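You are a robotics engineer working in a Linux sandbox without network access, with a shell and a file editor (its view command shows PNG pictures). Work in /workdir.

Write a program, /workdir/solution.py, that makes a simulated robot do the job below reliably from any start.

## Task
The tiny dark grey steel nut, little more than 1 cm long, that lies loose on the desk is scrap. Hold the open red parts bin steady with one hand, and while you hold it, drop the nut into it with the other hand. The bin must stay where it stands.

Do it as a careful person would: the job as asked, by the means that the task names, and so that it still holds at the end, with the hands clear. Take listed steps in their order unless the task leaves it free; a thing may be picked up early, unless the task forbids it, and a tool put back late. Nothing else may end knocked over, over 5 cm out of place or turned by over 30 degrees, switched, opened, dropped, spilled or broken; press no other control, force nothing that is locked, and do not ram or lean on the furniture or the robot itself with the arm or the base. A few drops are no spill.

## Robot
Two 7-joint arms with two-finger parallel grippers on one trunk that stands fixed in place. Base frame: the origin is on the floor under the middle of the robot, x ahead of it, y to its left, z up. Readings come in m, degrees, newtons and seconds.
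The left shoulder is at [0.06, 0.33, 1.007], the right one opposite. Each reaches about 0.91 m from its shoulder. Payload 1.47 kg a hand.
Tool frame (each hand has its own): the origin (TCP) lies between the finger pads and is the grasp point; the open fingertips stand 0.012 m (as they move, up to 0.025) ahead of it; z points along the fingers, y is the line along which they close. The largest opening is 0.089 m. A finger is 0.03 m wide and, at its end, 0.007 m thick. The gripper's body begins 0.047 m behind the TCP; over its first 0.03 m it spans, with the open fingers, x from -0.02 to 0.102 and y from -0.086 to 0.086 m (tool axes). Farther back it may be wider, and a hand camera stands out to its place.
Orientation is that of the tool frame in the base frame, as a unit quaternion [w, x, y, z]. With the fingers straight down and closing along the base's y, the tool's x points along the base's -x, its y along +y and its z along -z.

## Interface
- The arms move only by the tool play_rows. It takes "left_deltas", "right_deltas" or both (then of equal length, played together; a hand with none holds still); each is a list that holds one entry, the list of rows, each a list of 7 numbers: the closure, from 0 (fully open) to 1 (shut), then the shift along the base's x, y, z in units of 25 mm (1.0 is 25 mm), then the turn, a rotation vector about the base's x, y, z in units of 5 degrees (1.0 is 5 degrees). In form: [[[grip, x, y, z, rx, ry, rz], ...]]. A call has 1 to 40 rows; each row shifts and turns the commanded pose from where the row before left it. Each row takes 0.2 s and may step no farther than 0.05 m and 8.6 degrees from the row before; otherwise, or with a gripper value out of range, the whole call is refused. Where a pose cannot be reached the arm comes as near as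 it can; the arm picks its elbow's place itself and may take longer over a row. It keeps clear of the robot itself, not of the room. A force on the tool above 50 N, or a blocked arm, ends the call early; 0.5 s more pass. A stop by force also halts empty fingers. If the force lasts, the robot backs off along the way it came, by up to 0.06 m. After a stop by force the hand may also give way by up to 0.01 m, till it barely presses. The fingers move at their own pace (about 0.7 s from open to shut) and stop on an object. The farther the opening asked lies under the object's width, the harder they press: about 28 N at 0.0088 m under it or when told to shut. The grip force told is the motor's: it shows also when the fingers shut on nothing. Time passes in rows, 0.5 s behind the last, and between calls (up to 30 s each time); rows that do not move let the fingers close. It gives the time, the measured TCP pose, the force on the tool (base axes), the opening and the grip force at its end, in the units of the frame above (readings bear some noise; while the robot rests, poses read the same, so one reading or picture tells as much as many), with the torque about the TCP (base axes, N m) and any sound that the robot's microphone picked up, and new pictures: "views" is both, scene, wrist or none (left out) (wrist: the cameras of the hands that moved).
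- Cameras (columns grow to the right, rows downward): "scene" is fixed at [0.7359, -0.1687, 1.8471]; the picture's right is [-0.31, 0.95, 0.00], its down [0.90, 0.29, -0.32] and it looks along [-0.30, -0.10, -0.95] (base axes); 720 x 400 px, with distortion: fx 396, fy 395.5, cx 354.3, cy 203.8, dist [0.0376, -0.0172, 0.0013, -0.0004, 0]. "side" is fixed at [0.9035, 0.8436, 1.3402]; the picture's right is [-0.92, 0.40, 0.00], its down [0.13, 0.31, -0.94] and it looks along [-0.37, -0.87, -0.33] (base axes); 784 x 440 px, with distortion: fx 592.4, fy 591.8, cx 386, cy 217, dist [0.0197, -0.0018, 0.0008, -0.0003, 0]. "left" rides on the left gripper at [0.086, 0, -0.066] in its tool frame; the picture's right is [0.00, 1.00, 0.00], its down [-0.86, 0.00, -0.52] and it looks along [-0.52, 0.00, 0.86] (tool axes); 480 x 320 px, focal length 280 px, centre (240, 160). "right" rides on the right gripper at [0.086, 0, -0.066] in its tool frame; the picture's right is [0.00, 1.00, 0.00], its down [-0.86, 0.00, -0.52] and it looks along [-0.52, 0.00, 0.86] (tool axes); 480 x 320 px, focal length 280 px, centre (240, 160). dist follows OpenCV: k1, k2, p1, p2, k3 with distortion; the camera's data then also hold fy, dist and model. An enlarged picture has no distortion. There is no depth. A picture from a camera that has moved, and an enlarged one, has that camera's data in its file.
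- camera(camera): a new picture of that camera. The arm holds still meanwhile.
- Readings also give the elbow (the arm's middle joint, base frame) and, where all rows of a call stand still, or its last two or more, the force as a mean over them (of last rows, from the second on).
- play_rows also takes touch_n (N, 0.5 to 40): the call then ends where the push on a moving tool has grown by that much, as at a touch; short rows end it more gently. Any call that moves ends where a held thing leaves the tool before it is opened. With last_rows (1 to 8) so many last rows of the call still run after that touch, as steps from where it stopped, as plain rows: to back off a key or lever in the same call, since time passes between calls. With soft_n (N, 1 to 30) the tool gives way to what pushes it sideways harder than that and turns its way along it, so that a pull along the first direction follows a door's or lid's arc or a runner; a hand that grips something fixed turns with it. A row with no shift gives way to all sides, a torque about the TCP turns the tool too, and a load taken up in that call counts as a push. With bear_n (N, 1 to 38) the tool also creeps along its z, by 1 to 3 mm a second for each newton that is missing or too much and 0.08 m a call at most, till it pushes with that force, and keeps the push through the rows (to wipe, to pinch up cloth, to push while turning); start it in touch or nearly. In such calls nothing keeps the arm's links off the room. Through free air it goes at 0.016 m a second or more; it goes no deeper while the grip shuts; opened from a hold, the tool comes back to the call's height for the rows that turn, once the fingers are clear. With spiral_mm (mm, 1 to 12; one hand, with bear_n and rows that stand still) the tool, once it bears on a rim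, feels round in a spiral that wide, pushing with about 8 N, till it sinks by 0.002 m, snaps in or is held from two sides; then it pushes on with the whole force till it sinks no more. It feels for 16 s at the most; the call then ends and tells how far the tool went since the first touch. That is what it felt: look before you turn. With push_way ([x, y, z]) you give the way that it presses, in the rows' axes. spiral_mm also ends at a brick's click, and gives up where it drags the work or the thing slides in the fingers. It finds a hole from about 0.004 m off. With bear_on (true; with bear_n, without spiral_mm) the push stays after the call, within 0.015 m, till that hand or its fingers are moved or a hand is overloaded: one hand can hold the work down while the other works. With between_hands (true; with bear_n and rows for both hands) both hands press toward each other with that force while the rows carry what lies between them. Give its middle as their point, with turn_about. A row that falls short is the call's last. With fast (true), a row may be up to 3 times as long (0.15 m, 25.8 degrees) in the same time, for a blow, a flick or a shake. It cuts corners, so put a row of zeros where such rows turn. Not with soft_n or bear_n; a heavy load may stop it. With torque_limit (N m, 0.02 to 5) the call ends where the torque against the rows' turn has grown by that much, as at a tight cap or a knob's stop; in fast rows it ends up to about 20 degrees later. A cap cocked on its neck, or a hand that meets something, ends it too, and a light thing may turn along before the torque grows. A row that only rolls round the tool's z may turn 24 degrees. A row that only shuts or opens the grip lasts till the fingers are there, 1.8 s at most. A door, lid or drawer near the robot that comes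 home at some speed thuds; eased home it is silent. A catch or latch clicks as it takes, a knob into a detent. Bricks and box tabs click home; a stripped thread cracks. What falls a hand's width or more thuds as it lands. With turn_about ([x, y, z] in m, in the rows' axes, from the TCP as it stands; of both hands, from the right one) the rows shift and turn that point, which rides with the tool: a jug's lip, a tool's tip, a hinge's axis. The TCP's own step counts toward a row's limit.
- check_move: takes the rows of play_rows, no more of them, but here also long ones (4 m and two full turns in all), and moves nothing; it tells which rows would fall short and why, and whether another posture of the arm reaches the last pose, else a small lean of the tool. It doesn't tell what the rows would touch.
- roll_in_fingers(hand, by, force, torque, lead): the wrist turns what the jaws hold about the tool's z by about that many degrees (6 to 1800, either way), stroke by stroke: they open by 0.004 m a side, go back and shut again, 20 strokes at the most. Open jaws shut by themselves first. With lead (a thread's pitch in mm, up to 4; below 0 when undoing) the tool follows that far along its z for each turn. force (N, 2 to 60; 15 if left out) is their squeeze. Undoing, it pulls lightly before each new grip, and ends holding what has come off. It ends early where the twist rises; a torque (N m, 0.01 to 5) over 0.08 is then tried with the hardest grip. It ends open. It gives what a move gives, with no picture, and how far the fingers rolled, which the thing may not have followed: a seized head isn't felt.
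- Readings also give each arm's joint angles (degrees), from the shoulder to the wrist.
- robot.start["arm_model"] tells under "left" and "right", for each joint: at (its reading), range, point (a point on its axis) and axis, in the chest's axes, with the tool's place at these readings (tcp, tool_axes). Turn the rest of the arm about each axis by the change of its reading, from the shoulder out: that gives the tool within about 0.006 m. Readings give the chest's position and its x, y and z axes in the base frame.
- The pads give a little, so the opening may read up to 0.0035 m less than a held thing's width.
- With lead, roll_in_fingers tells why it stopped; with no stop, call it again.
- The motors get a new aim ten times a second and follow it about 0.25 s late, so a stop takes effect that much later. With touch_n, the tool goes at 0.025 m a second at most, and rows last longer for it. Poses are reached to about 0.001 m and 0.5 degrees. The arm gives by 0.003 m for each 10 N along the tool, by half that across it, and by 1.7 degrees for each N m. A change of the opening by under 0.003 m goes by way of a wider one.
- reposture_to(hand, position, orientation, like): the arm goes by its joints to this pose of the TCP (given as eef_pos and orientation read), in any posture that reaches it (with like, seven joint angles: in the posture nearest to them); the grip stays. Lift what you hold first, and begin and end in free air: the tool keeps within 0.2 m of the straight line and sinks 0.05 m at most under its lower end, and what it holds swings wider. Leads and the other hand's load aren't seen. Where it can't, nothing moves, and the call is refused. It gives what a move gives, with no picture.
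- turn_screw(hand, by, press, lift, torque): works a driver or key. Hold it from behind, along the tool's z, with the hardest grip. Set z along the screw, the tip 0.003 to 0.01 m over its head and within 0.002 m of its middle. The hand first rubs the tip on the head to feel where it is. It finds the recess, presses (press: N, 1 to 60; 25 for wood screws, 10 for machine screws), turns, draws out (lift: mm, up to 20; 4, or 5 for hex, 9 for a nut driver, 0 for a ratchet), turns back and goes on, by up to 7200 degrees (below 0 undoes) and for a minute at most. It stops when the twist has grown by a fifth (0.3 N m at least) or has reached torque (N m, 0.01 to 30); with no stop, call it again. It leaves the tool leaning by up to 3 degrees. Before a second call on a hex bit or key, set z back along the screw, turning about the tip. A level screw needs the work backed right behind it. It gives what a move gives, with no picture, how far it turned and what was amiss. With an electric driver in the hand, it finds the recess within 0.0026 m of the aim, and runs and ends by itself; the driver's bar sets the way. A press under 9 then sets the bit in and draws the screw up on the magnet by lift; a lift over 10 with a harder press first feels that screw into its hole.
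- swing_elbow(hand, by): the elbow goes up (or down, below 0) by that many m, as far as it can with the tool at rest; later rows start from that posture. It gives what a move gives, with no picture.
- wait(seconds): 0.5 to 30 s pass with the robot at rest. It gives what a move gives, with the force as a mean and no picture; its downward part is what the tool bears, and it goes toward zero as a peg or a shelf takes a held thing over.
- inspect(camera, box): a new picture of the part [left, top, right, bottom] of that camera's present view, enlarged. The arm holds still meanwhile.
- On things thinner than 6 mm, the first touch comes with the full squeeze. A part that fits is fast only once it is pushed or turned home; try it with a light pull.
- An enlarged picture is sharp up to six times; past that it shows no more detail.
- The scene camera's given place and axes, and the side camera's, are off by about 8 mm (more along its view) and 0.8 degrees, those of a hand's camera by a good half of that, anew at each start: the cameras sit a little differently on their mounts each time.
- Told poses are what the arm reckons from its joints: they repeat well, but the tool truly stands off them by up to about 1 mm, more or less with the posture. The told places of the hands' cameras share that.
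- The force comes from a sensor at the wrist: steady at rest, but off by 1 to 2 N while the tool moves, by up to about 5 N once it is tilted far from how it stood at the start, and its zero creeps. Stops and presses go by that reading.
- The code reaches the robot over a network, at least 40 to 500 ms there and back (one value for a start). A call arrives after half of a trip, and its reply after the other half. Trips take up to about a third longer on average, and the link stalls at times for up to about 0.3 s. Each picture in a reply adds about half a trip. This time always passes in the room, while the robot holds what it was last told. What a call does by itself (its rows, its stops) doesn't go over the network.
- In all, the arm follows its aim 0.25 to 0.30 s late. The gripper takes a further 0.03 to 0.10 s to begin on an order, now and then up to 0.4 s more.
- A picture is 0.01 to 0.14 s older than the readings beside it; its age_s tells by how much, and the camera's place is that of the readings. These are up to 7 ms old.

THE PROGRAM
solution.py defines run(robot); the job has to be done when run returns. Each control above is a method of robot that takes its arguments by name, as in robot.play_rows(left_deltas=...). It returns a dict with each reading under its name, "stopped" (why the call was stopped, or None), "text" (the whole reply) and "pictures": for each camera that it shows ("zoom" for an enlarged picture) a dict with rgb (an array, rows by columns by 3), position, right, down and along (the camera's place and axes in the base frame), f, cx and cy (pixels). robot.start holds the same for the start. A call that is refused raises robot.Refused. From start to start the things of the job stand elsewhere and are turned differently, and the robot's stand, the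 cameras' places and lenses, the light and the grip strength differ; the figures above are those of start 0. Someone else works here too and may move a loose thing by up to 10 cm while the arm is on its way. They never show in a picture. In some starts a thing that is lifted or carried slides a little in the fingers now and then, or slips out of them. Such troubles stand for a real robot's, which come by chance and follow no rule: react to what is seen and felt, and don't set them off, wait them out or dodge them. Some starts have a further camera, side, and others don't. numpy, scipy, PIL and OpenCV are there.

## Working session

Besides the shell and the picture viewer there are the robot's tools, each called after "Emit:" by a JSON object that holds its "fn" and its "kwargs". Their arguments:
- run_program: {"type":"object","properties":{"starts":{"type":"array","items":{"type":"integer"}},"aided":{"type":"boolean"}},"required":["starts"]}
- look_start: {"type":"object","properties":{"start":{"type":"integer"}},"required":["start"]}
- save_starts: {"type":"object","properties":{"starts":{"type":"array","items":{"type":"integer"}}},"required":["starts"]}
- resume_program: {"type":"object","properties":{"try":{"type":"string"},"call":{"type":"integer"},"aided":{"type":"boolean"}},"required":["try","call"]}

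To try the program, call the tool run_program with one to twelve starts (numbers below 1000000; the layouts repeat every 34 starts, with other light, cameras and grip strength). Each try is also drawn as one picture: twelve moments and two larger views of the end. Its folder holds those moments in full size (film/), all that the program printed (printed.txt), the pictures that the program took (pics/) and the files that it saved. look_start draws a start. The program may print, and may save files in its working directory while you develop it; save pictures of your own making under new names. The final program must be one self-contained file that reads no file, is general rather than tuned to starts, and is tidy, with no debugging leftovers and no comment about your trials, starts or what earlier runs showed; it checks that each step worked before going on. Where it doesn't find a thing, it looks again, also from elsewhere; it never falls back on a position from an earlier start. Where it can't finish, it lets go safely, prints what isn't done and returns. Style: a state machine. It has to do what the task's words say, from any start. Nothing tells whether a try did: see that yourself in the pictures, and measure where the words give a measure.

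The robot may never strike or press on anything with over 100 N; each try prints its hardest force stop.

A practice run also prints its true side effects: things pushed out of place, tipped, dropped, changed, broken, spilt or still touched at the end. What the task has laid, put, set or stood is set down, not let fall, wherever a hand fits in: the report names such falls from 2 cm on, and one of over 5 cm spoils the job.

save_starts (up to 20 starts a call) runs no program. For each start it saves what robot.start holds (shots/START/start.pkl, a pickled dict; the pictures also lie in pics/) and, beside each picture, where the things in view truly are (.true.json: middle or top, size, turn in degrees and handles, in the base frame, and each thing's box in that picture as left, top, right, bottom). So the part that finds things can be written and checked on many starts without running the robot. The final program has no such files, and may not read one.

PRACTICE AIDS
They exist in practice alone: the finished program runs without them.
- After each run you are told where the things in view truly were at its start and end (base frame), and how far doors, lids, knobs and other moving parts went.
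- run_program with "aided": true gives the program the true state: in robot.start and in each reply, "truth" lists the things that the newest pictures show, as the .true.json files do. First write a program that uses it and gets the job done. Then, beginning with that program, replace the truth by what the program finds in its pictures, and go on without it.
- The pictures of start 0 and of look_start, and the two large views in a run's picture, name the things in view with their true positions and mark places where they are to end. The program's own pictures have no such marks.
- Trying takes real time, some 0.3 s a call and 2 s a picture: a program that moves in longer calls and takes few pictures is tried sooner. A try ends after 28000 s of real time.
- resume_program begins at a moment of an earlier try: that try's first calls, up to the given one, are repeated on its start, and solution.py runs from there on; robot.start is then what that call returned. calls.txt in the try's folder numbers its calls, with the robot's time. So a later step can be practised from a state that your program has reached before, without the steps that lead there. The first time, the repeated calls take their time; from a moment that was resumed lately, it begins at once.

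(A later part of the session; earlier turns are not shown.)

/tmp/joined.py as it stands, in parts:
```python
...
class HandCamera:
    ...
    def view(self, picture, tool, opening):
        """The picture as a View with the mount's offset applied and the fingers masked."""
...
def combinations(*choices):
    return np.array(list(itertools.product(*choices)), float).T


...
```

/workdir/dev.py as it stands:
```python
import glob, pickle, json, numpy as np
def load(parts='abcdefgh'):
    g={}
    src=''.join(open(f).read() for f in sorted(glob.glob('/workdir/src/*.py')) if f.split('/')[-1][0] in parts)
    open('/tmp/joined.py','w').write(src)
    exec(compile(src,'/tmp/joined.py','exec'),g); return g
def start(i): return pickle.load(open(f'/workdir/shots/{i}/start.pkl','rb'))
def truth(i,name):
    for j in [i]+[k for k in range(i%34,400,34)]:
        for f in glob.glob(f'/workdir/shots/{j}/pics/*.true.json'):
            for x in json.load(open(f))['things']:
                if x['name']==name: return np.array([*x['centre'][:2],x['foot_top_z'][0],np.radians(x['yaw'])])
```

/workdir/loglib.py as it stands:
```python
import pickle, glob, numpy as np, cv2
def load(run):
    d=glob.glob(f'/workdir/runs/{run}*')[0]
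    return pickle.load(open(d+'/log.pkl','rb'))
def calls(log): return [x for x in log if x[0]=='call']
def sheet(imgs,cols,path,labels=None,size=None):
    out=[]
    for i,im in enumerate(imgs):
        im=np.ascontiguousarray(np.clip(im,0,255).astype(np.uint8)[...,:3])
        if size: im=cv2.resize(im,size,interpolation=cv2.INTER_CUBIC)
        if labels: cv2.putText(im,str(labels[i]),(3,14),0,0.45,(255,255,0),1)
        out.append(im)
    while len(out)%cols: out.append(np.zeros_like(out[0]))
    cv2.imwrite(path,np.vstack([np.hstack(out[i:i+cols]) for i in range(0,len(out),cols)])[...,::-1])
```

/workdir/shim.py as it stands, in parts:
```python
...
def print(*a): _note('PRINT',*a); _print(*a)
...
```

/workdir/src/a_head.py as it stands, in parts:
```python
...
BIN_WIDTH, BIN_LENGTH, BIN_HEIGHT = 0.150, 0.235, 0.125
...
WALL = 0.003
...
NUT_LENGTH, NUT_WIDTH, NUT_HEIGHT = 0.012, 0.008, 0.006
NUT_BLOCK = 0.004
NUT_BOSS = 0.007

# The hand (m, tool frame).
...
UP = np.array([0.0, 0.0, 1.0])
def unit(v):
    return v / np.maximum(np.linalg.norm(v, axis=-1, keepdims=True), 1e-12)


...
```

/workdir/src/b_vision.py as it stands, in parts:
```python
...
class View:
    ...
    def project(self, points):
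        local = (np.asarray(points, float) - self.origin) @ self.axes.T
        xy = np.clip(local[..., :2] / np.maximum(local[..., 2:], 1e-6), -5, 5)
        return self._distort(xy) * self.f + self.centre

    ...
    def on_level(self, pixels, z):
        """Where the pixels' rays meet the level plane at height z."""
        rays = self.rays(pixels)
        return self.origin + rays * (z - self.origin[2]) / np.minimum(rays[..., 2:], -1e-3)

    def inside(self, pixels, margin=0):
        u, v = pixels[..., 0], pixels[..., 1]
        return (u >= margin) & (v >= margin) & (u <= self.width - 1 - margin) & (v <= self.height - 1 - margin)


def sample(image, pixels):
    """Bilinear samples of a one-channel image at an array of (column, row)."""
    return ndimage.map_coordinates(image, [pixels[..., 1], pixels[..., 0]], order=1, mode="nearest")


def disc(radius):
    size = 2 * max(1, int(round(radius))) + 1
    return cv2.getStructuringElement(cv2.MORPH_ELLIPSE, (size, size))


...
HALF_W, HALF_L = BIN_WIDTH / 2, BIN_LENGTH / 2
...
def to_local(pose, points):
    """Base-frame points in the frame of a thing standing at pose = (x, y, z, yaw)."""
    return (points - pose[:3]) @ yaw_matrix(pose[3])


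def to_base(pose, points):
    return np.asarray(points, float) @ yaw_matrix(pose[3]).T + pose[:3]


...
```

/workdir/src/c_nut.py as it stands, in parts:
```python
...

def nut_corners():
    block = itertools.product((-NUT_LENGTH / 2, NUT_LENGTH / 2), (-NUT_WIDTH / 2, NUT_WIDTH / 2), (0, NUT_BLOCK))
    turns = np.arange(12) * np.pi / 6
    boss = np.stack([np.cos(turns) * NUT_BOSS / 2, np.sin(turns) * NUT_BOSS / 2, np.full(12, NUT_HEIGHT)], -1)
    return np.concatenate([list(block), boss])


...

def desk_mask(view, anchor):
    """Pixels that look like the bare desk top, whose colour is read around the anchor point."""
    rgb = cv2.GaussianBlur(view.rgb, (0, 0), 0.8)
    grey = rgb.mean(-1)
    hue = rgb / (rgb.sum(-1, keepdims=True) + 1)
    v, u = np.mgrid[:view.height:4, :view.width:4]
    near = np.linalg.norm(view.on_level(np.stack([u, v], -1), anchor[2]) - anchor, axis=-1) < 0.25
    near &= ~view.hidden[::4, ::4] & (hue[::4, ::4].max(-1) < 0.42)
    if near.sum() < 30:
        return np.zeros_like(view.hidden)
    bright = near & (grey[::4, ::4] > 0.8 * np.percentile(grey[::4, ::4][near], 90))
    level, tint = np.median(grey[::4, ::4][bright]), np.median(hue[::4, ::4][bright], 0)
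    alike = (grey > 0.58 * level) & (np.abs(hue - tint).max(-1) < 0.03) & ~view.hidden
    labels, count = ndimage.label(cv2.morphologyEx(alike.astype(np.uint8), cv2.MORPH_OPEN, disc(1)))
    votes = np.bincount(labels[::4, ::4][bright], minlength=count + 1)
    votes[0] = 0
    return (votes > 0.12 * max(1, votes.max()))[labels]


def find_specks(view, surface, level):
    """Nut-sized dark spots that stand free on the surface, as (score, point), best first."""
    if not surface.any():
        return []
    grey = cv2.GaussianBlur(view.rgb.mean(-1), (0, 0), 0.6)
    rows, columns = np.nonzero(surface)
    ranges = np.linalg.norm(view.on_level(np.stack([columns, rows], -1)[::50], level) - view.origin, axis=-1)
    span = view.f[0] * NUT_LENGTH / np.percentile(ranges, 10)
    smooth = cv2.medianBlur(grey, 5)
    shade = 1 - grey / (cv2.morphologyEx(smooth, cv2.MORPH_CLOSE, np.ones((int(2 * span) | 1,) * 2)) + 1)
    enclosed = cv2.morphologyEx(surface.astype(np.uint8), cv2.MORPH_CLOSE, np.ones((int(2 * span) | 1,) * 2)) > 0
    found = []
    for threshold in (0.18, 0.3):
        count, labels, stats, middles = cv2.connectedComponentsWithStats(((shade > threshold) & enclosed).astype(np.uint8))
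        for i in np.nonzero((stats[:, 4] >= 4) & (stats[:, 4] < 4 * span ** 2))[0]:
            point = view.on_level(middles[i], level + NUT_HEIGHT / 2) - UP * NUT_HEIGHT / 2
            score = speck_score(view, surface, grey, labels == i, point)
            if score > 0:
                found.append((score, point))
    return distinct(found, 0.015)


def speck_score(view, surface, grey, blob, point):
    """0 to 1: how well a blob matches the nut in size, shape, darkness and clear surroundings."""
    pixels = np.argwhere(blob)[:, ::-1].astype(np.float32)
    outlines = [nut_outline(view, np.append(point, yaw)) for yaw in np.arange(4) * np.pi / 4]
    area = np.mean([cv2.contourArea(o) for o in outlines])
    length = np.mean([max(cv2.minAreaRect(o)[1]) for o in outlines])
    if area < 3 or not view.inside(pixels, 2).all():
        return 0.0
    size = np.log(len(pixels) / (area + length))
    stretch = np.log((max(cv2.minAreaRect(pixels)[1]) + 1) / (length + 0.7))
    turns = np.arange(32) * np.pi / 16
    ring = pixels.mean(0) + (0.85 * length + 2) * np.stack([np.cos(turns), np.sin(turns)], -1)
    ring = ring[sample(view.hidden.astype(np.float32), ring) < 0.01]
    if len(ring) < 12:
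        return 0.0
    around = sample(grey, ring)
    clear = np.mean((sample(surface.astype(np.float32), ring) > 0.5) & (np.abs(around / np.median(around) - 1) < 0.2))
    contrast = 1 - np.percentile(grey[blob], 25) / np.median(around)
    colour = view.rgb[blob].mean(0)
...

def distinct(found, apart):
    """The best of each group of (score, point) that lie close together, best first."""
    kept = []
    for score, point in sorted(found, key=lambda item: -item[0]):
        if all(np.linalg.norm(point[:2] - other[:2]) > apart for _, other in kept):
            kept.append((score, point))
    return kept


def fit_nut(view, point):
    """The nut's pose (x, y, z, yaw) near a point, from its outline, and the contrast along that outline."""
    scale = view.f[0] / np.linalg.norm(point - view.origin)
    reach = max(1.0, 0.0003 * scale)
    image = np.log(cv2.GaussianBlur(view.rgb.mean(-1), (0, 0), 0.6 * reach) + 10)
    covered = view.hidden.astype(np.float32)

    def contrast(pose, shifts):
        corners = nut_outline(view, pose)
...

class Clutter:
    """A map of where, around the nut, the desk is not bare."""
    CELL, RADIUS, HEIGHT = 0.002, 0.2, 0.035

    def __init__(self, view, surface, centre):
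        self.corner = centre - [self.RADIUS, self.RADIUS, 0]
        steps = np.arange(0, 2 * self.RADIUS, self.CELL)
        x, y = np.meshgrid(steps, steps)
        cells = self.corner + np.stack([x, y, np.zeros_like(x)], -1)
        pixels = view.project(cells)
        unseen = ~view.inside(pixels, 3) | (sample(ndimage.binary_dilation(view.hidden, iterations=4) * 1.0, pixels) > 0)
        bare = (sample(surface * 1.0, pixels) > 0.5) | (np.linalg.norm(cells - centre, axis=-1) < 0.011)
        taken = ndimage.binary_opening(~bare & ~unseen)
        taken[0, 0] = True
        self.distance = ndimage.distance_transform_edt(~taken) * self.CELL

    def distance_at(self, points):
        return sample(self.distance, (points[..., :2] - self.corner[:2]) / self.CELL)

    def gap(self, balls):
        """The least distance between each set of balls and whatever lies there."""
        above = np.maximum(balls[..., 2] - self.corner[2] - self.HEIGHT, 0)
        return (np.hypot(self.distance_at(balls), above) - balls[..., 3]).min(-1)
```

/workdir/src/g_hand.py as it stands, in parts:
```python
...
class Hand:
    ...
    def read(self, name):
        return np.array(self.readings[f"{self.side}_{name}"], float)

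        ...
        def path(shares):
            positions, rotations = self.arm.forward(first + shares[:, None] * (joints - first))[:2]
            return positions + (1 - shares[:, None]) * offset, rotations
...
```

View /workdir/pics/a.png

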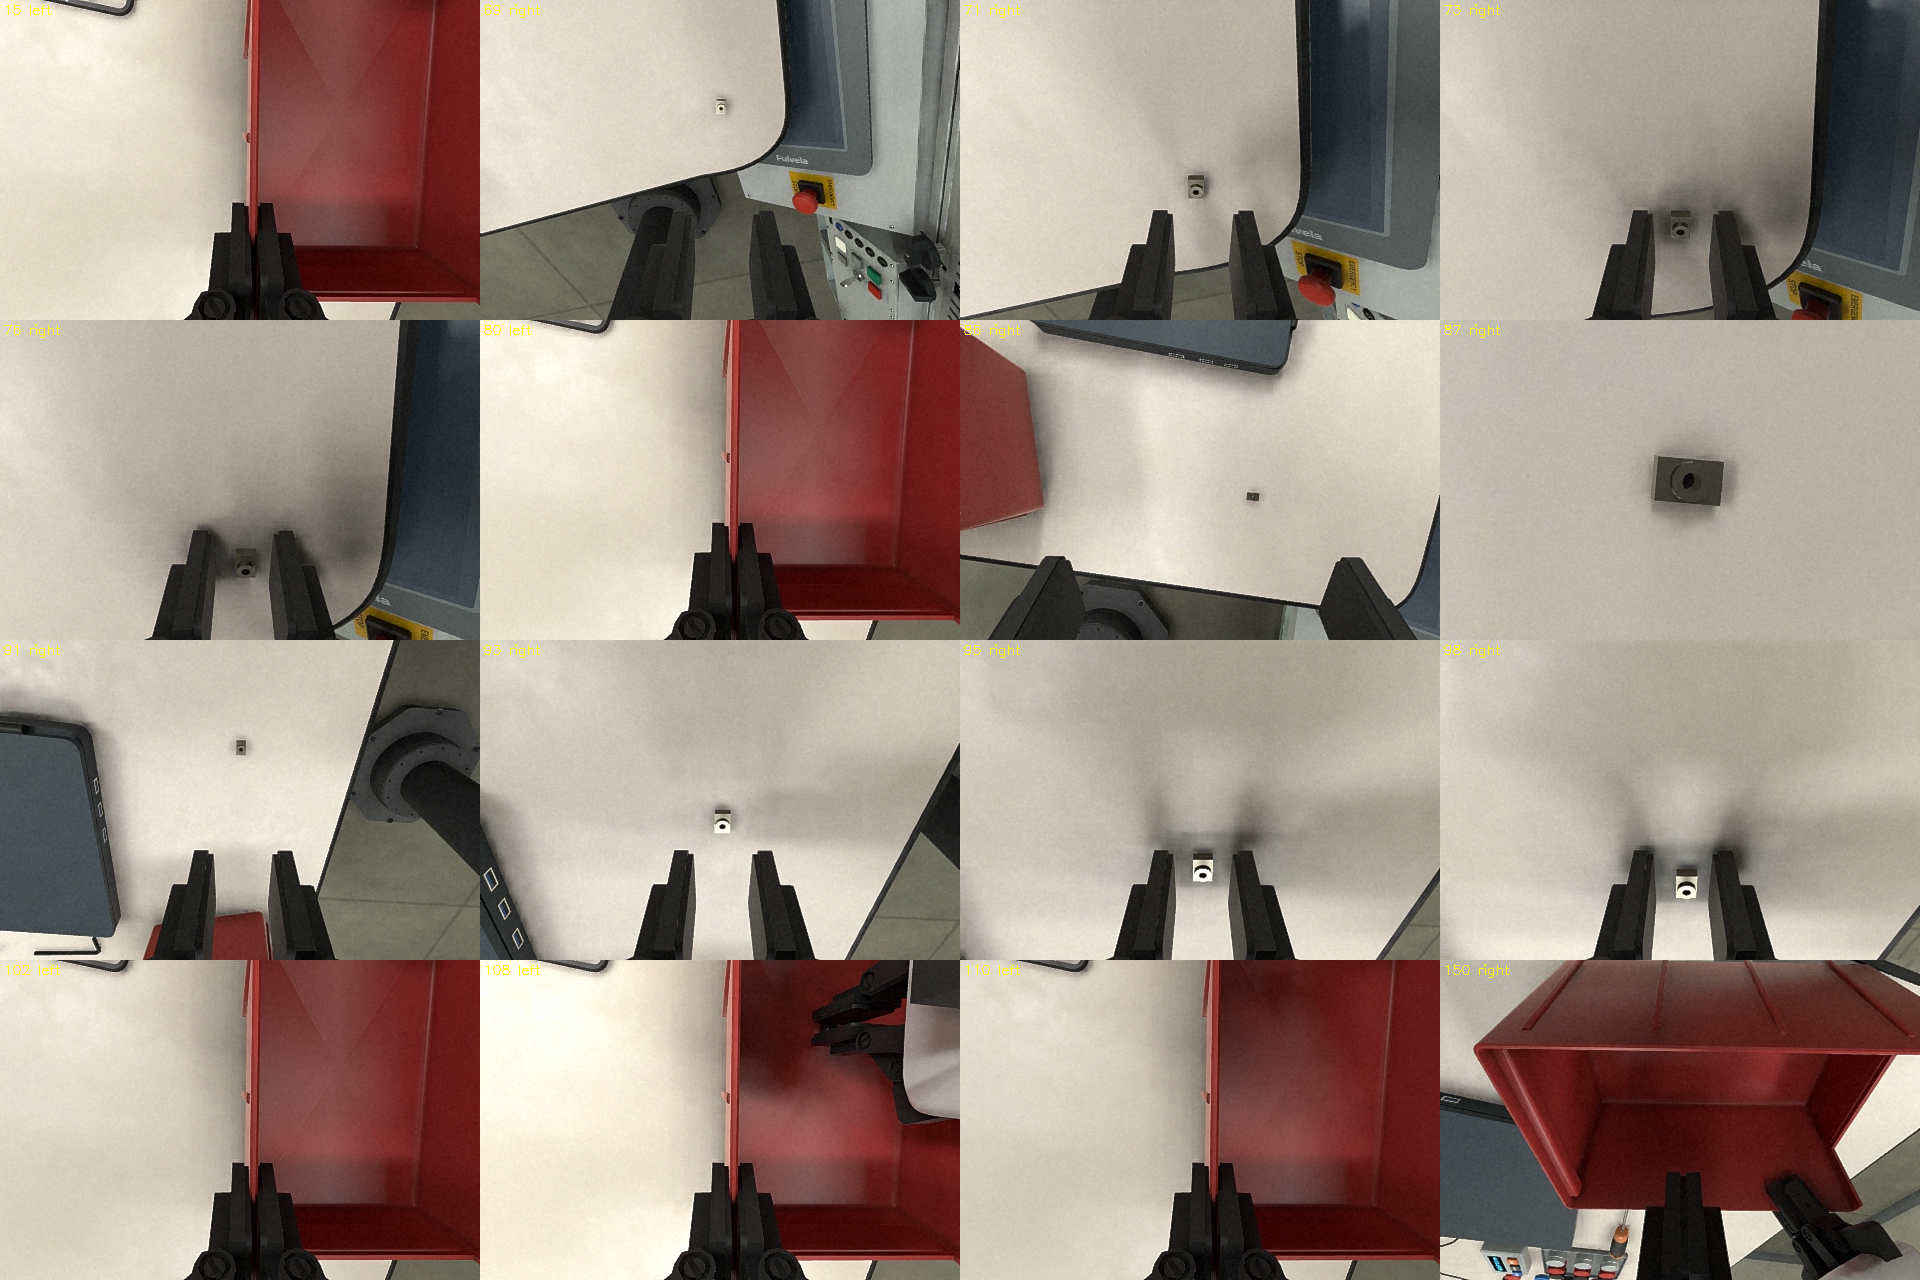

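```bash
cd /workdir && python3 - <<'E'
import sys; sys.path.insert(0,'/workdir')
from loglib import *
import dev
g=dev.load('abcdefg')
st,log=load('005')
C=calls(log)
from scipy.spatial.transform import Rotation
r=C[150][3]; p=r['pictures']['right']; rr=C[149][3]
tool=(np.array(rr['right_eef_pos']),Rotation.from_quat(np.roll(rr['right_orientation'],-1)).as_matrix())
cam=g['HandCamera'](); S=[x for x in log if x[0]=='state'][-1][2]; cam.shift,cam.roll=S['cams']['right']; print(S)
v=cam.view(p,tool,0.0)
pt=g['nut_in_bin'](v,S['bin']); print(pt, v.project(pt), v.project([0.613,-0.002,0.757]))
print([t for t in r['truth']][:3] if not isinstance(r['truth'],dict) else r['truth'].keys())
im=p['rgb'].copy(); im[v.hidden]//=2
cv2.circle(im,tuple(v.project(pt).astype(int)),10,(0,255,0),1); cv2.circle(im,tuple(v.project([0.613,-0.002,0.757]).astype(int)),10,(0,255,255),1)
a=cv2.resize((np.sqrt(im/255)*255).astype(np.uint8),None,fx=2,fy=2)
crops=[]
for i in (69,71,73,76,93,98):
    q=C[i][3]['pictures']['right']; vv=g['View'](q); c=vv.project([0.611,-0.4336,0.753] if i<80 else [0.652,-0.303,0.753]).astype(int)
    crops.append(cv2.resize(q['rgb'][c[1]-26:c[1]+27,c[0]-26:c[0]+27],(213,213),interpolation=cv2.INTER_CUBIC))
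b=np.vstack([np.hstack(crops[i:i+2]) for i in (0,2,4)]+[np.zeros((1,426,3),np.uint8)])
cv2.imwrite('pics/a.png',np.hstack([a,b])[...,::-1])
E
```

```text
{'bin': array([0.6487054 , 0.03426659, 0.74906525, 3.42451453]), 'nut': array([ 6.18759776e-01, -2.61892412e-04,  7.49065253e-01,  0.00000000e+00]), 'holder': 'left', 'cams': {'left': (array([ 0.00515165, -0.00520117, -0.00139126]), np.float64(-0.006267218501317893)), 'right': (array([-0.00224271, -0.00127704,  0.01112571]), np.float64(-0.003975611550096563))}}
[0.58004595 0.03847689 0.75506525] [306.57773313  13.86817175] [241.99433135  41.91062957]
[{'name': 'slot nut', 'centre': [0.613, -0.002, 0.757], 'size': [0.012, 0.008, 0.006], 'yaw': -164.0, 'tilt': 0, 'foot_top_z': [0.754, 0.761]}, {'name': 'reject bin', 'centre': [0.647, 0.035, 0.813], 'size': [0.15, 0.235, 0.125], 'yaw': -164.0, 'tilt': 0, 'foot_top_z': [0.75, 0.875], 'handles': [[0.616, 0.145, 0.815]]}, {'name': 'hex key', 'centre': [0.87, 0.0, 0.752], 'size': [0.095, 0.036, 0.005], 'yaw': -175.0, 'tilt': 0, 'foot_top_z': [0.75, 0.755], 'handles': [[0.878, 0.016, 0.752]]}]
```

View /workdir/pics/a.png

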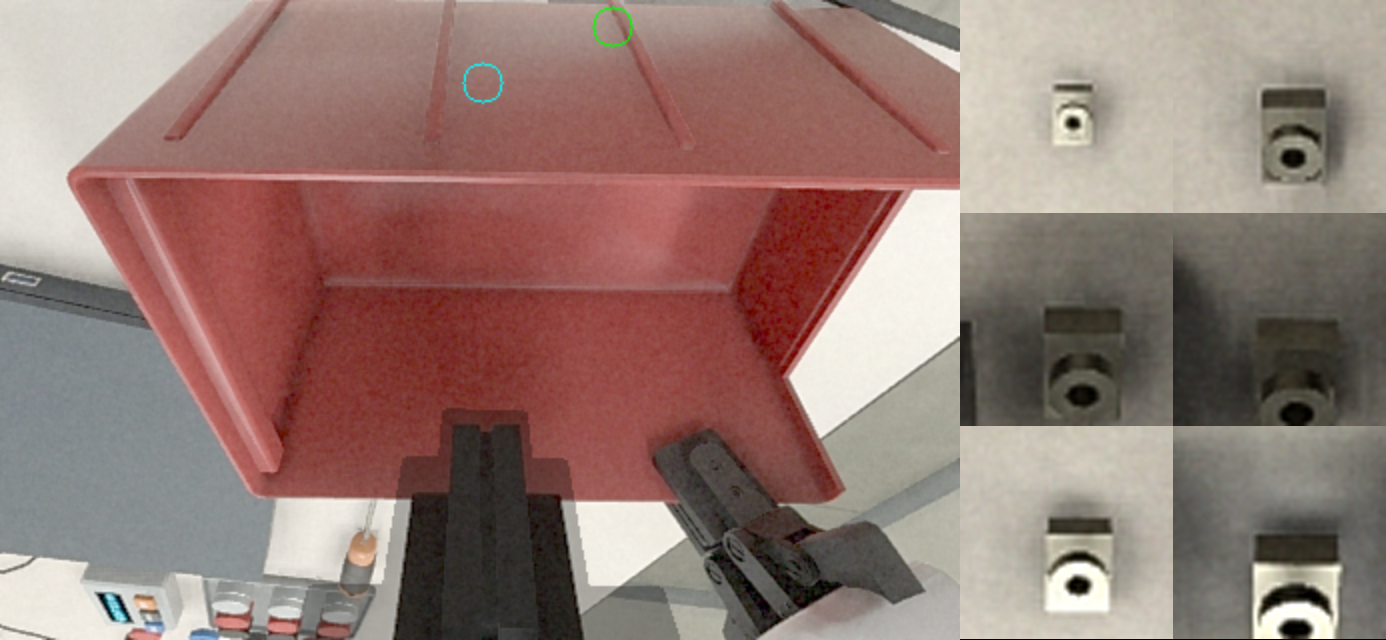

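```bash
cd /workdir && python3 - <<'E'
import json,glob,numpy as np,dev,collections
names=collections.Counter()
for i in range(34):
    T={}
    for f in glob.glob(f'shots/{i}/pics/*.true.json'):
        for x in json.load(open(f))['things']: T[x['name']]=x
    n=dev.truth(i,'slot nut'); b=dev.truth(i,'reject bin')
    seg=n[:2]+np.linspace(0,1,50)[:,None]*(b[:2]-n[:2])
    out=[]
    for k,x in T.items():
        names[k]+=1
        if k in('slot nut','reject bin') or 'foot_top_z' not in x or abs(x['foot_top_z'][0]-0.75)>0.004: continue
        a=np.radians(x['yaw']); R=np.array([[np.cos(a),-np.sin(a)],[np.sin(a),np.cos(a)]])
        l=np.abs((seg-x['centre'][:2])@R)-np.array(x['size'][:2])/2
        d=np.where(l.max(1)>0,np.linalg.norm(np.maximum(l,0),axis=1),l.max(1)).min()
        if d<0.04: out.append(f"{k}:{d:.3f}")
    print(i,f"L={np.linalg.norm(n[:2]-b[:2]):.2f}",out,end=' | ')
print(); print(names)
print([ (k,x['size']) for k,x in T.items()])
E
```

```text
0 L=0.48 [] | 1 L=0.43 [] | 2 L=0.28 [] | 3 L=0.59 [] | 4 L=0.24 [] | 5 L=0.33 [] | 6 L=0.53 [] | 7 L=0.53 [] | 8 L=0.54 [] | 9 L=0.40 [] | Traceback (most recent call last):
  File "<stdin>", line 8, in <module>
TypeError: 'NoneType' object is not subscriptable
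```

```bash
cd /workdir && python3 - <<'E'
import sys; sys.path.insert(0,'/workdir')
from loglib import *
import dev
g=dev.load('abc')
ims=[]
for i in range(34):
    st=dev.start(i); v=g['View'](st['pictures']['scene'])
    n=dev.truth(i,'slot nut'); b=dev.truth(i,'reject bin')
    x,y=np.meshgrid(np.linspace(1.25,0.3,190),np.linspace(0.65,-0.65,260),indexing='ij')
    p=v.project(np.stack([x,y,np.full_like(x,.75)],-1)).astype(np.float32)
    im=cv2.remap(v.rgb,p[...,0],p[...,1],cv2.INTER_LINEAR).astype(np.uint8).copy()
    f=lambda q:(int((0.65-q[1])/1.3*260),int((1.25-q[0])/.95*190))
    cv2.line(im,f(n),f(b),(0,160,0),1); cv2.circle(im,f(n),3,(0,0,255),1)
    ims.append(im)
sheet(ims,7,'pics/a.png',list(range(34)))
E
```

```text
Traceback (most recent call last):
  File "<stdin>", line 13, in <module>
  File "<stdin>", line 12, in <lambda>
TypeError: 'NoneType' object is not subscriptable
```

View /workdir/pics/a.png

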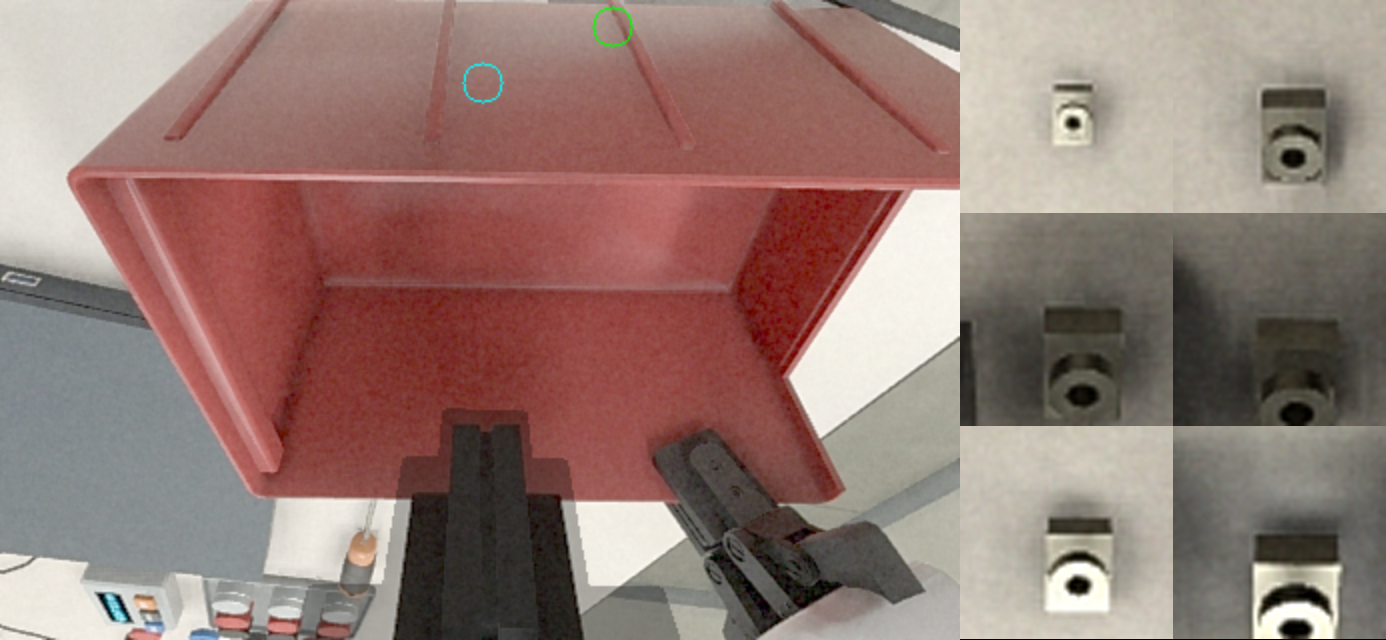

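```bash
cd /workdir && python3 - <<'E'
import sys; sys.path.insert(0,'/workdir')
from loglib import *
import dev,json
g=dev.load('abc')
ims=[];L={}
for i in range(34):
    st=dev.start(i); v=g['View'](st['pictures']['scene'])
    n=dev.truth(i,'slot nut'); b=dev.truth(i,'reject bin')
    if n is None: n=np.append(g['find_specks'](v,g['desk_mask'](v,b[:3]),.75)[0][1],0); print(i,'est',end=' ')
    L[i]=dict(nut=n.tolist(),bin=b.tolist())
    x,y=np.meshgrid(np.linspace(1.25,0.3,190),np.linspace(0.65,-0.65,260),indexing='ij')
    p=v.project(np.stack([x,y,np.full_like(x,.75)],-1)).astype(np.float32)
    im=cv2.remap(v.rgb,p[...,0],p[...,1],cv2.INTER_LINEAR).astype(np.uint8).copy()
    f=lambda q:(int((0.65-q[1])/1.3*260),int((1.25-q[0])/.95*190))
    cv2.line(im,f(n),f(b),(0,160,0),1); cv2.circle(im,f(n),3,(0,0,255),1)
    ims.append(im)
json.dump(L,open('layouts.json','w'))
sheet(ims,7,'pics/a.png',list(range(34)))
E
```

```text
10 est 16 est 17 est 21 est 
```

View /workdir/pics/a.png

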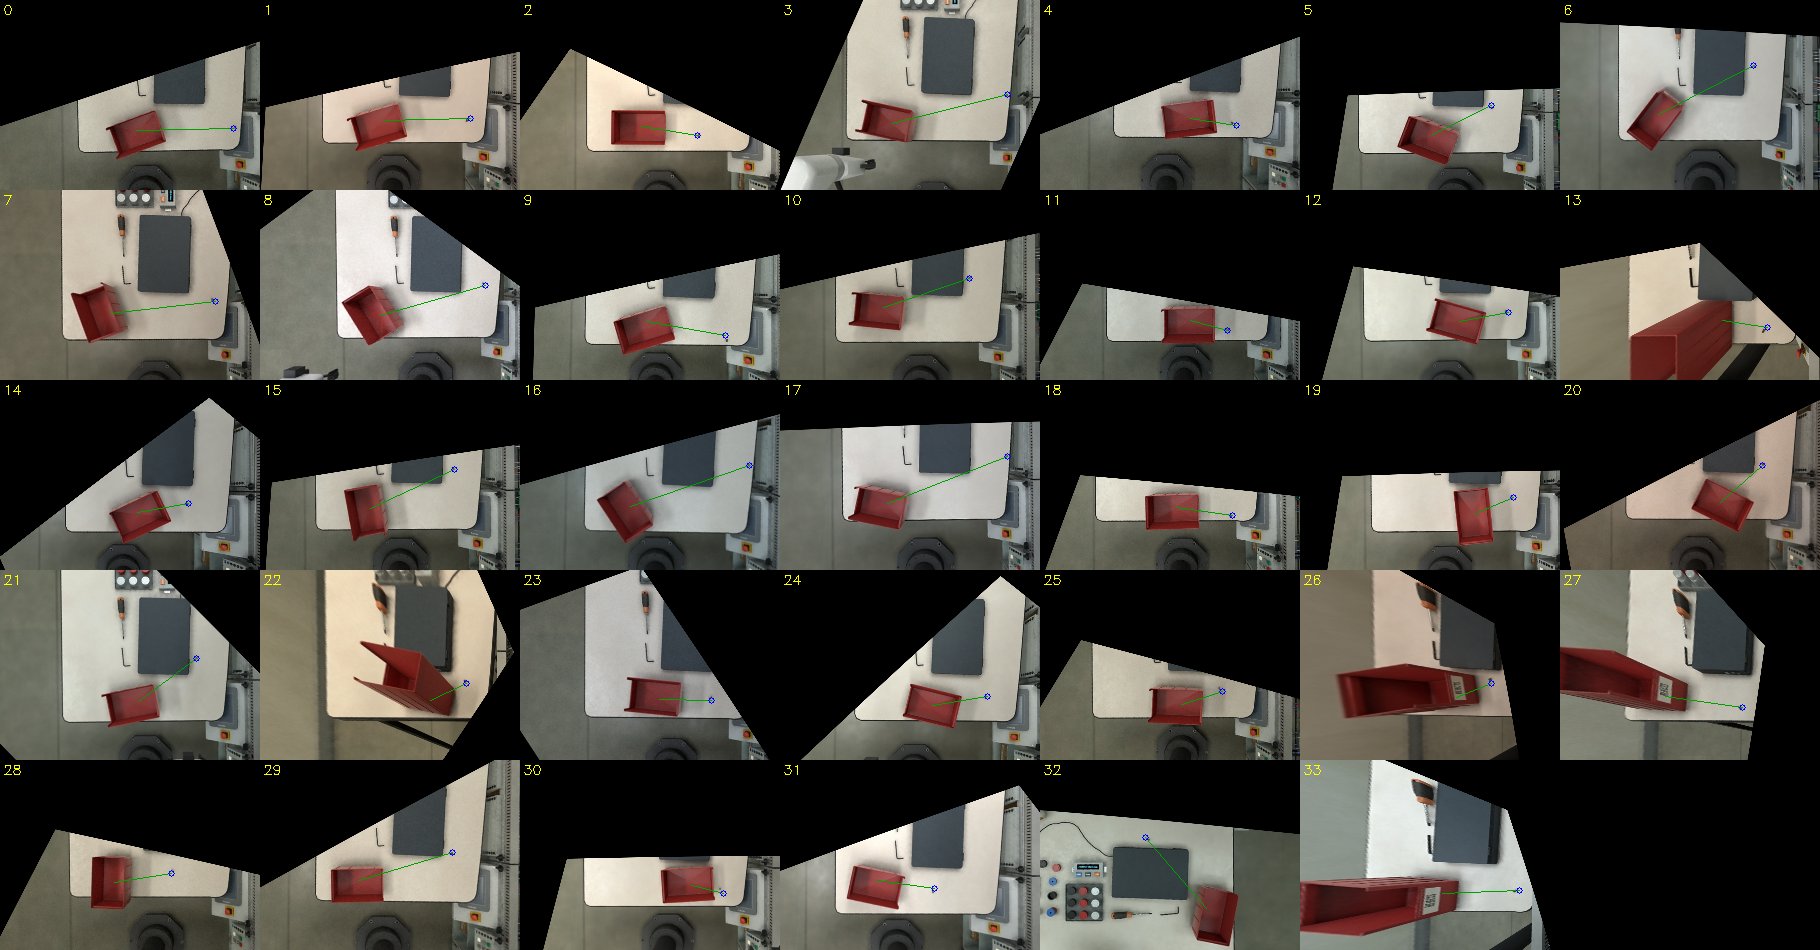

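```bash
cd /workdir && cp -r src src_v1 && python3 - <<'E'
s=open('src/c_nut.py').read()
a=s.index('def nut_corners'); b=s.index('def desk_mask')
s=s[:a]+'''BOX_EDGES = np.array([(a, b) for a, b in itertools.combinations(itertools.product((-1, 1), repeat=3), 2)
                      if np.count_nonzero(np.subtract(a, b)) == 1], float)


def seen_edges(view, pose, size):
    """The edges that the camera sees of a box standing at the pose: their end pixels and their axes."""
    half = np.array(size) / 2
    eye = to_local(pose, view.origin) - half * UP
    edges = BOX_EDGES[(BOX_EDGES.mean(1) * eye > half).any(1)]
    return view.project(to_base(pose, (edges + UP) * half)), np.argmax(edges[:, 1] - edges[:, 0], -1)


def log_colours(view, blur):
    return np.log(cv2.GaussianBlur(view.rgb, (0, 0), blur) + 15)


'''+s[b:]
a=s.index('def find_specks'); b=s.index('def distinct')
s=s[:a]+'''def find_specks(view, surface, level):
    """Nut-sized spots that stand free on a plain surface, as (score, point), best first.
    Steel mirrors the room, so a spot may be darker or brighter than what it lies on."""
    if not surface.any():
        return []
    rows, columns = np.nonzero(surface)
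    ranges = np.linalg.norm(view.on_level(np.stack([columns, rows], -1)[::50], level) - view.origin, axis=-1)
    span = view.f[0] * NUT_LENGTH / np.percentile(ranges, 10)
    colours = log_colours(view, 0.6)
    backdrop = np.log(cv2.medianBlur(view.rgb.astype(np.uint8), int(3 * span + 2) | 1) + 15.0)
    oddness = np.abs(colours - backdrop).mean(-1)
    enclosed = cv2.morphologyEx(surface.astype(np.uint8), cv2.MORPH_CLOSE, np.ones((int(2 * span) | 1,) * 2)) > 0
    found = []
    for threshold in (0.10, 0.18, 0.3):
        odd = cv2.morphologyEx(((oddness > threshold) & enclosed).astype(np.uint8), cv2.MORPH_CLOSE, disc(span / 6))
        _, labels, stats, middles = cv2.connectedComponentsWithStats(odd)
        for i in np.nonzero((stats[:, 4] >= max(4, span ** 2 / 40)) & (stats[:, 4] < 4 * span ** 2))[0]:
            point = view.on_level(middles[i], level + NUT_HEIGHT / 2) - UP * NUT_HEIGHT / 2
            found.append((speck_score(view, surface, colours, labels == i, point), point))
    return distinct([item for item in found if item[0] > 0.1], 0.015)


def speck_score(view, surface, colours, blob, point):
    """0 to 1: how well a blob matches the nut in size, shape, greyness and clear surroundings."""
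    pixels = np.argwhere(blob)[:, ::-1].astype(np.float32)
    corners = [seen_edges(view, np.append(point, yaw), (NUT_LENGTH, NUT_WIDTH, NUT_BLOCK))[0].reshape(-1, 2)
               for yaw in np.arange(4) * np.pi / 4]
    outlines = [cv2.convexHull(points.astype(np.float32)) for points in corners]
    area = np.mean([cv2.contourArea(o) for o in outlines])
    length = np.mean([max(cv2.minAreaRect(o)[1]) for o in outlines])
    turns = np.arange(32) * np.pi / 16
    ring = pixels.mean(0) + (0.85 * length + 2) * np.stack([np.cos(turns), np.sin(turns)], -1)
    ring = ring[sample(view.hidden, ring) < 0.01]
    if area < 3 or len(ring) < 12 or not view.inside(pixels, 2).all():
        return 0.0
    size = np.log(len(pixels) / (area + length))
    stretch = np.log((max(cv2.minAreaRect(pixels)[1]) + 1) / (length + 0.7))
    around = sample(colours, ring)
    ground = np.median(around, 0)
    clear = np.mean((sample(surface, ring) > 0.5) & (np.abs(around - ground).mean(-1) < 0.2))
    contrast = np.percentile(np.abs(colours[blob] - ground).mean(-1), 75)
    if clear < 0.5 or np.ptp(colours[blob].mean(0)) > max(0.5, np.ptp(ground)):
        return 0.0
    return float(np.exp(-(size / 0.8) ** 2 - (stretch / 0.45) ** 2) * clear ** 2 * min(1.0, contrast / 0.4))


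'''+s[b:]
a=s.index('def fit_nut'); b=s.index('class Clutter')
s=s[:a]+'''def raised_specks(views, level):
    """Spots that two views both show a little above the desk, lying on some flat thing."""
    heights = np.arange(0.008, 0.06, 0.0005)[:, None]
    sight_lines = [[(score, view.on_level(view.project(point + UP * NUT_HEIGHT / 2), level + heights))
                    for score, point in find_specks(view, ~view.hidden, level + 0.02)] for view in views]
    found = []
    for (first_score, first), (second_score, second) in itertools.product(*sight_lines):
        apart = np.linalg.norm(first - second, axis=-1)
        nearest = np.argmin(apart)
        if apart[nearest] < 0.004 and 0 < nearest < len(heights) - 1:
            found.append((first_score * second_score, second[nearest] - UP * NUT_HEIGHT / 2))
    return distinct(found, 0.015)


def fit_nut(view, point):
    """The nut's pose (x, y, z, yaw) near a point, from the edges of its block, and how clear those are (0 to 1)."""
    scale = view.f[0] / np.linalg.norm(point - view.origin)
    reach = max(1.0, 0.0003 * scale)
    colours = log_colours(view, 0.6 * reach)

    def match(pose, size, shifts=np.zeros((1, 2))):
        """For each shift in the picture: the evidence for a block there, and its edges' clearness."""
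        ends, axes = seen_edges(view, pose, size)
        sides = ends[:, 1] - ends[:, 0]
        at = ends[:, :1] + sides[:, None] * np.linspace(0.1, 0.9, 8)[:, None] + shifts[:, None, None]
        across = unit(sides)[:, None, ::-1] * [reach, -reach]
        steps = np.tanh(7 * (sample(colours, at + across) - sample(colours, at - across)))
        strengths = np.abs((steps * (1 - sample(view.hidden, at))[..., None]).mean(2)).mean(-1)
        lengths = np.linalg.norm(sides, axis=-1)
        clearness = [np.average(strengths[:, axes == axis], 1, lengths[axes == axis]) for axis in (0, 1)]
        return (strengths - 0.25) @ lengths, np.min(clearness, 0)

    offsets = np.arange(-0.004, 0.0041, 0.0004) * scale
    shifts = combinations(offsets, offsets).T
    nudges = np.array([[0.0004, 0, 0, 0], [0, 0.0004, 0, 0], [0, 0, 0, 0.08]])
    fits = []
    for size in NUT_RESTING:
        yaws = np.radians(np.arange(0, 180, 7.5))
        evidence = np.array([match(np.append(point, yaw), size, shifts)[0] for yaw in yaws])
        turn_index, shift_index = np.unravel_index(np.argmax(evidence), evidence.shape)
        coarse = np.append(view.on_level(view.project(point) + shifts[shift_index], point[2]), yaws[turn_index])
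        result = minimize(lambda p: -match(coarse + p @ nudges, size)[0][0], np.zeros(3), method="Nelder-Mead",
                          options={"initial_simplex": np.eye(4, 3), "xatol": 0.05, "fatol": 0.1})
        pose = coarse + result.x @ nudges
        fits.append((-result.fun, pose, match(pose, size)[1][0]))
    return max(fits, key=lambda fit: fit[0])[1:]


def bin_floor_mask(view, pose):
    """Pixels that show the bin's floor, or a nut on it, past the walls."""
    v, u = np.mgrid[:view.height, :view.width]
    pixels = np.stack([u, v], -1)
    floor, rim = (np.abs(to_local(pose, view.on_level(pixels, pose[2] + z))[..., :2]) for z in (WALL, BIN_HEIGHT))
    return (floor < (HALF_W + 0.005, HALF_L + 0.005)).all(-1) & (rim < (HALF_W - WALL, HALF_L - WALL)).all(-1) & ~view.hidden


'''+s[b:]
s=s.replace("(sample(ndimage.binary_dilation(view.hidden, iterations=4) * 1.0, pixels) > 0)","(sample(ndimage.binary_dilation(view.hidden, iterations=4), pixels) > 0)").replace("sample(surface * 1.0, pixels)","sample(surface, pixels)")
open('src/c_nut.py','w').write(s)
s=open('src/b_vision.py').read()
s=s.replace('''    """Bilinear samples of a one-channel image at an array of (column, row)."""
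    return ndimage.map_coordinates(image, [pixels[..., 1], pixels[..., 0]], order=1, mode="nearest")
''','''    """Bilinear samples of an image at an array of (column, row)."""
    places = np.asarray(pixels, np.float32).reshape(len(pixels), -1, 2)
    values = cv2.remap(np.asarray(image, np.float32), places, None, cv2.INTER_LINEAR, borderMode=cv2.BORDER_REPLICATE)
    return values.reshape(pixels.shape[:-1] + image.shape[2:])
''')
s=s.replace('''        return (u >= margin) & (v >= margin) & (u <= self.width - 1 - margin) & (v <= self.height - 1 - margin)
''','''        return (u >= margin) & (v >= margin) & (u <= self.width - 1 - margin) & (v <= self.height - 1 - margin)

    def hide(self, balls):
        """Mark what lies behind these balls (x, y, z, radius) as hidden."""
        v, u = np.mgrid[:self.height, :self.width]
        rays = self.rays(np.stack([u, v], -1))
        for *centre, radius in balls:
            offset = centre - self.origin
            self.hidden |= rays @ offset > np.sqrt(max(offset @ offset - radius ** 2, 0))
''')
open('src/b_vision.py','w').write(s)
s=open('src/a_head.py').read()
s=s.replace("NUT_BOSS = 0.007\n","NUT_RESTING = ((NUT_LENGTH, NUT_WIDTH, NUT_BLOCK), (NUT_LENGTH, NUT_BLOCK, NUT_WIDTH), (NUT_WIDTH, NUT_BLOCK, NUT_LENGTH))\n")
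open('src/a_head.py','w').write(s)
E
cat > evalfit.py <<'E'
"""views(run): calibrated hand views with the nut's truth"""
from loglib import *
from scipy.spatial.transform import Rotation
def views(g,run):
    st,log=load(run); R=dict(st); out=[]; n=-1; nut=None
    cams=[x for x in log if x[0]=='state'][-1][2]['cams']
    for x in log:
        if x[0]!='call': continue
        n+=1; _,name,k,r=x
        R.update({a:b for a,b in r.items() if a.startswith(('left_','right_'))})
        t=[t for t in r.get('truth',[]) if t['name']=='slot nut']
        if name in('camera','inspect') and k['camera'] in('left','right'):
            s=k['camera']; cam=g['HandCamera'](); cam.shift,cam.roll=cams[s]
            tool=(np.array(R[s+'_eef_pos']),Rotation.from_quat(np.roll(R[s+'_orientation'],-1)).as_matrix())
            out.append(dict(n=n,kind=name,side=s,view=cam.view(list(r['pictures'].values())[0],tool,R[s+'_opening']),truth=t[0] if t else None,opening=R[s+'_opening'],tool=tool))
    return out
E
python3 - <<'E'
import dev,time,json
from evalfit import *
g=dev.load('abcde')
for d in views(g,'005'):
    t=d['truth']; v=d['view']
    if d['side']!='right' or t is None or d['n']>100: continue
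    p=np.array([*t['centre'][:2],0.7491])
    t0=time.time(); pose,c=g['fit_nut'](v,p+[0.002,-0.002,0]); t1=time.time()-t0
    _,c0=g['fit_nut'](v,p+[0.018,0.005,0])
    sp=g['find_specks'](v,g['desk_mask'](v,p),0.7491)
    print(d['n'],d['kind'][0],np.round((pose[:2]-p[:2])*1000,1),round(np.degrees(g['wrap'](pose[3]-np.radians(t['yaw']),np.pi))),t['tilt'],round(c,2),round(c0,2),round(t1,2),[(round(s,2),int(1000*np.linalg.norm(q-p))) for s,q in sp[:3]])
L=json.load(open('layouts.json'))
for cam in('scene','side'):
  o=[]
  for i in range(40):
    v=g['View'](dev.start(i)['pictures'][cam]); n=np.array(L[str(i%34)]['nut']); b=np.array(L[str(i%34)]['bin'])
    sp=g['find_specks'](v,g['desk_mask'](v,b[:3]),.75)
    o.append(f"{i}:"+','.join(f"{s:.2f}{'*' if np.linalg.norm(q[:2]-n[:2])<(0.06 if cam=='scene' else .1) else ''}" for s,q in sp[:2]))
  print(cam,' '.join(o))
E
```

```text
18 c [-0.   0.3] 2 0 1.0 0.14 0.28 [(0.99, 0)]
19 i [-0.4  0.3] -1 0 0.93 0.06 0.27 [(0.63, 1)]
23 c [-0.7  0.5] 3 0 0.61 0.11 0.27 [(0.77, 2)]
25 c [ 5.7 -5.8] 19 0 0.34 0.07 0.23 [(0.8, 7), (0.79, 23), (0.26, 54)]
30 c [0.  0.8] -6 0 1.0 0.51 0.25 [(1.0, 0)]
31 i [-0.2  0.7] 1 0 0.96 0.06 0.23 [(0.68, 0)]
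35 c [0.3 0.7] 3 0 0.56 0.06 0.23 [(0.76, 2)]
37 c [0.1 0.3] -3 0 0.79 0.12 0.28 [(0.95, 1), (0.68, 36)]
39 c [-0.3 -0.2] 4 0 0.6 0.28 0.28 []
42 c [ 3.8 -1.4] -87 0 0.58 0.26 0.23 []
47 c [0.  0.4] 6 0 1.0 0.19 0.2 [(0.98, 0)]
48 i [-0.1  0.4] 0 0 0.8 0.06 0.25 [(0.59, 0)]
52 c [ 1.3 -1.8] 88 0 0.59 0.13 0.25 [(0.97, 2)]
54 c [-0.3  0.4] -3 0 0.63 0.11 0.3 [(0.91, 1), (0.7, 36)]
56 c [-0.2  0.3] -3 0 0.49 0.08 0.24 []
59 c [ 3.4 -0.9] 86 0 0.5 0.28 0.2 [(0.13, 21)]
64 c [0.  0.6] 0 0 1.0 0.15 0.18 [(0.96, 0)]
65 i [0.1 0.6] 0 0 0.85 0.03 0.2 [(0.58, 0)]
69 c [-0.1  1.2] 3 0 0.63 0.08 0.26 [(0.86, 2)]
71 c [-0.1  0. ] -4 0 0.74 0.08 0.26 [(0.91, 1), (0.71, 36)]
73 c [-0.1 -0.1] 3 0 0.56 0.12 0.2 []
76 c [-0.9 -1.1] 12 0 0.53 0.27 0.22 [(0.17, 24)]
86 c [0.  0.7] -1 0 1.0 0.06 0.19 [(0.98, 1), (0.27, 265)]
87 i [-0.  1.] 0 0 0.95 0.04 0.29 [(0.81, 0)]
91 c [1.2 0.1] -2 0 0.99 0.09 0.19 [(0.98, 1)]
93 c [0.8 0.7] 1 0 0.7 0.05 0.27 [(0.86, 1), (0.21, 40)]
95 c [0.8 0.9] -2 0 0.82 0.0 0.19 []
98 c [0.9 1. ] -1 0 0.8 0.05 0.25 [(0.52, 22), (0.52, 22)]
scene 0:0.98*,0.13 1:0.98*,0.14 2:0.98*,0.26 3:0.83*,0.64 4:0.99*,0.10 5:0.98* 6:0.96*,0.22 7:0.96*,0.34 8:0.96*,0.18 9:0.97* 10:1.00*,0.18 11:0.99* 12:1.00*,0.14 13:0.98* 14:0.97*,0.13 15:1.00*,0.17 16:0.99*,0.24 17: 18:0.94* 19:0.99* 20:0.99*,0.12 21:0.96*,0.63 22:0.98*,0.40 23:1.00*,0.18 24:0.95*,0.13 25:0.98* 26:0.99*,0.29 27:0.98*,0.16 28:0.78* 29:0.98*,0.21* 30:0.94* 31:0.99*,0.14 32:0.95*,0.49 33:0.99*,0.32 34:0.98*,0.70 35:0.99*,0.43 36:0.96*,0.16 37:0.79*,0.11 38:1.00*,0.13 39:1.00*
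side 0:0.27,0.18 1:0.96* 2:0.98*,0.18 3:0.27*,0.25* 4: 5:0.25*,0.19 6:0.99* 7:1.00*,0.25 8:0.97*,0.22 9:0.97*,0.13 10:0.28,0.25 11:1.00* 12:0.97*,0.18 13:0.95*,0.45 14:0.97*,0.11 15:0.98* 16:0.22,0.13 17:0.28* 18:1.00*,0.15 19:0.95* 20:0.13 21:0.20,0.19 22:0.98*,0.29 23:0.98*,0.11 24:0.99*,0.30 25:0.69*,0.26 26:0.21,0.20 27:0.26,0.21 28:0.97* 29:0.14 30:0.87* 31:0.98* 32:0.99*,0.32 33:0.95*,0.12 34:0.21,0.18 35:0.98*,0.41 36:0.97*,0.21 37:0.37*,0.11 38:0.94*,0.10 39:0.95*
```

```bash
cd /workdir && cat >> evalfit.py <<'E'
def crop(g,v,p,poses=(),half=0.016,size=200):
    c=v.project(p+[0,0,.003]); s=v.f[0]/np.linalg.norm(p-v.origin)*half; k=size/(2*s)
    M=np.array([[k,0,size/2-k*c[0]],[0,k,size/2-k*c[1]]]); im=v.rgb.copy(); im[v.hidden,2]+=60
    im=cv2.warpAffine(np.clip(im,0,255),M,(size,size),flags=cv2.INTER_CUBIC).clip(0,255).astype(np.uint8)
    for pose,col in poses:
        for a,b in g['seen_edges'](v,pose,g['NUT_RESTING'][0])[0]:
            cv2.line(im,tuple((M@[*a,1]).astype(int)),tuple((M@[*b,1]).astype(int)),col,1)
    return im
E
python3 - <<'E'
import dev,time,json
from evalfit import *
g=dev.load('abcde')
ims=[];lab=[]
for d in views(g,'005'):
    t=d['truth']; v=d['view']
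    if d['n'] not in (25,42,52,59,76,56,48,87): continue
    p=np.array([*t['centre'][:2],0.7491])
    pose,c=g['fit_nut'](v,p+[0.002,-0.002,0])
    ims+=[crop(g,v,p),crop(g,v,p,[(pose,(255,0,0)),(np.append(p,np.radians(t['yaw'])),(0,255,0))])]; lab+=[d['n']]*2
L=json.load(open('layouts.json'))
for i in (17,3):
    v=g['View'](dev.start(i)['pictures']['scene']); p=np.array(L[str(i)]['nut'][:3]); ims.append(crop(g,v,p,half=0.05)); lab.append(i)
sheet(ims,6,'pics/a.png',lab)
E
```

```text
(no output)
```

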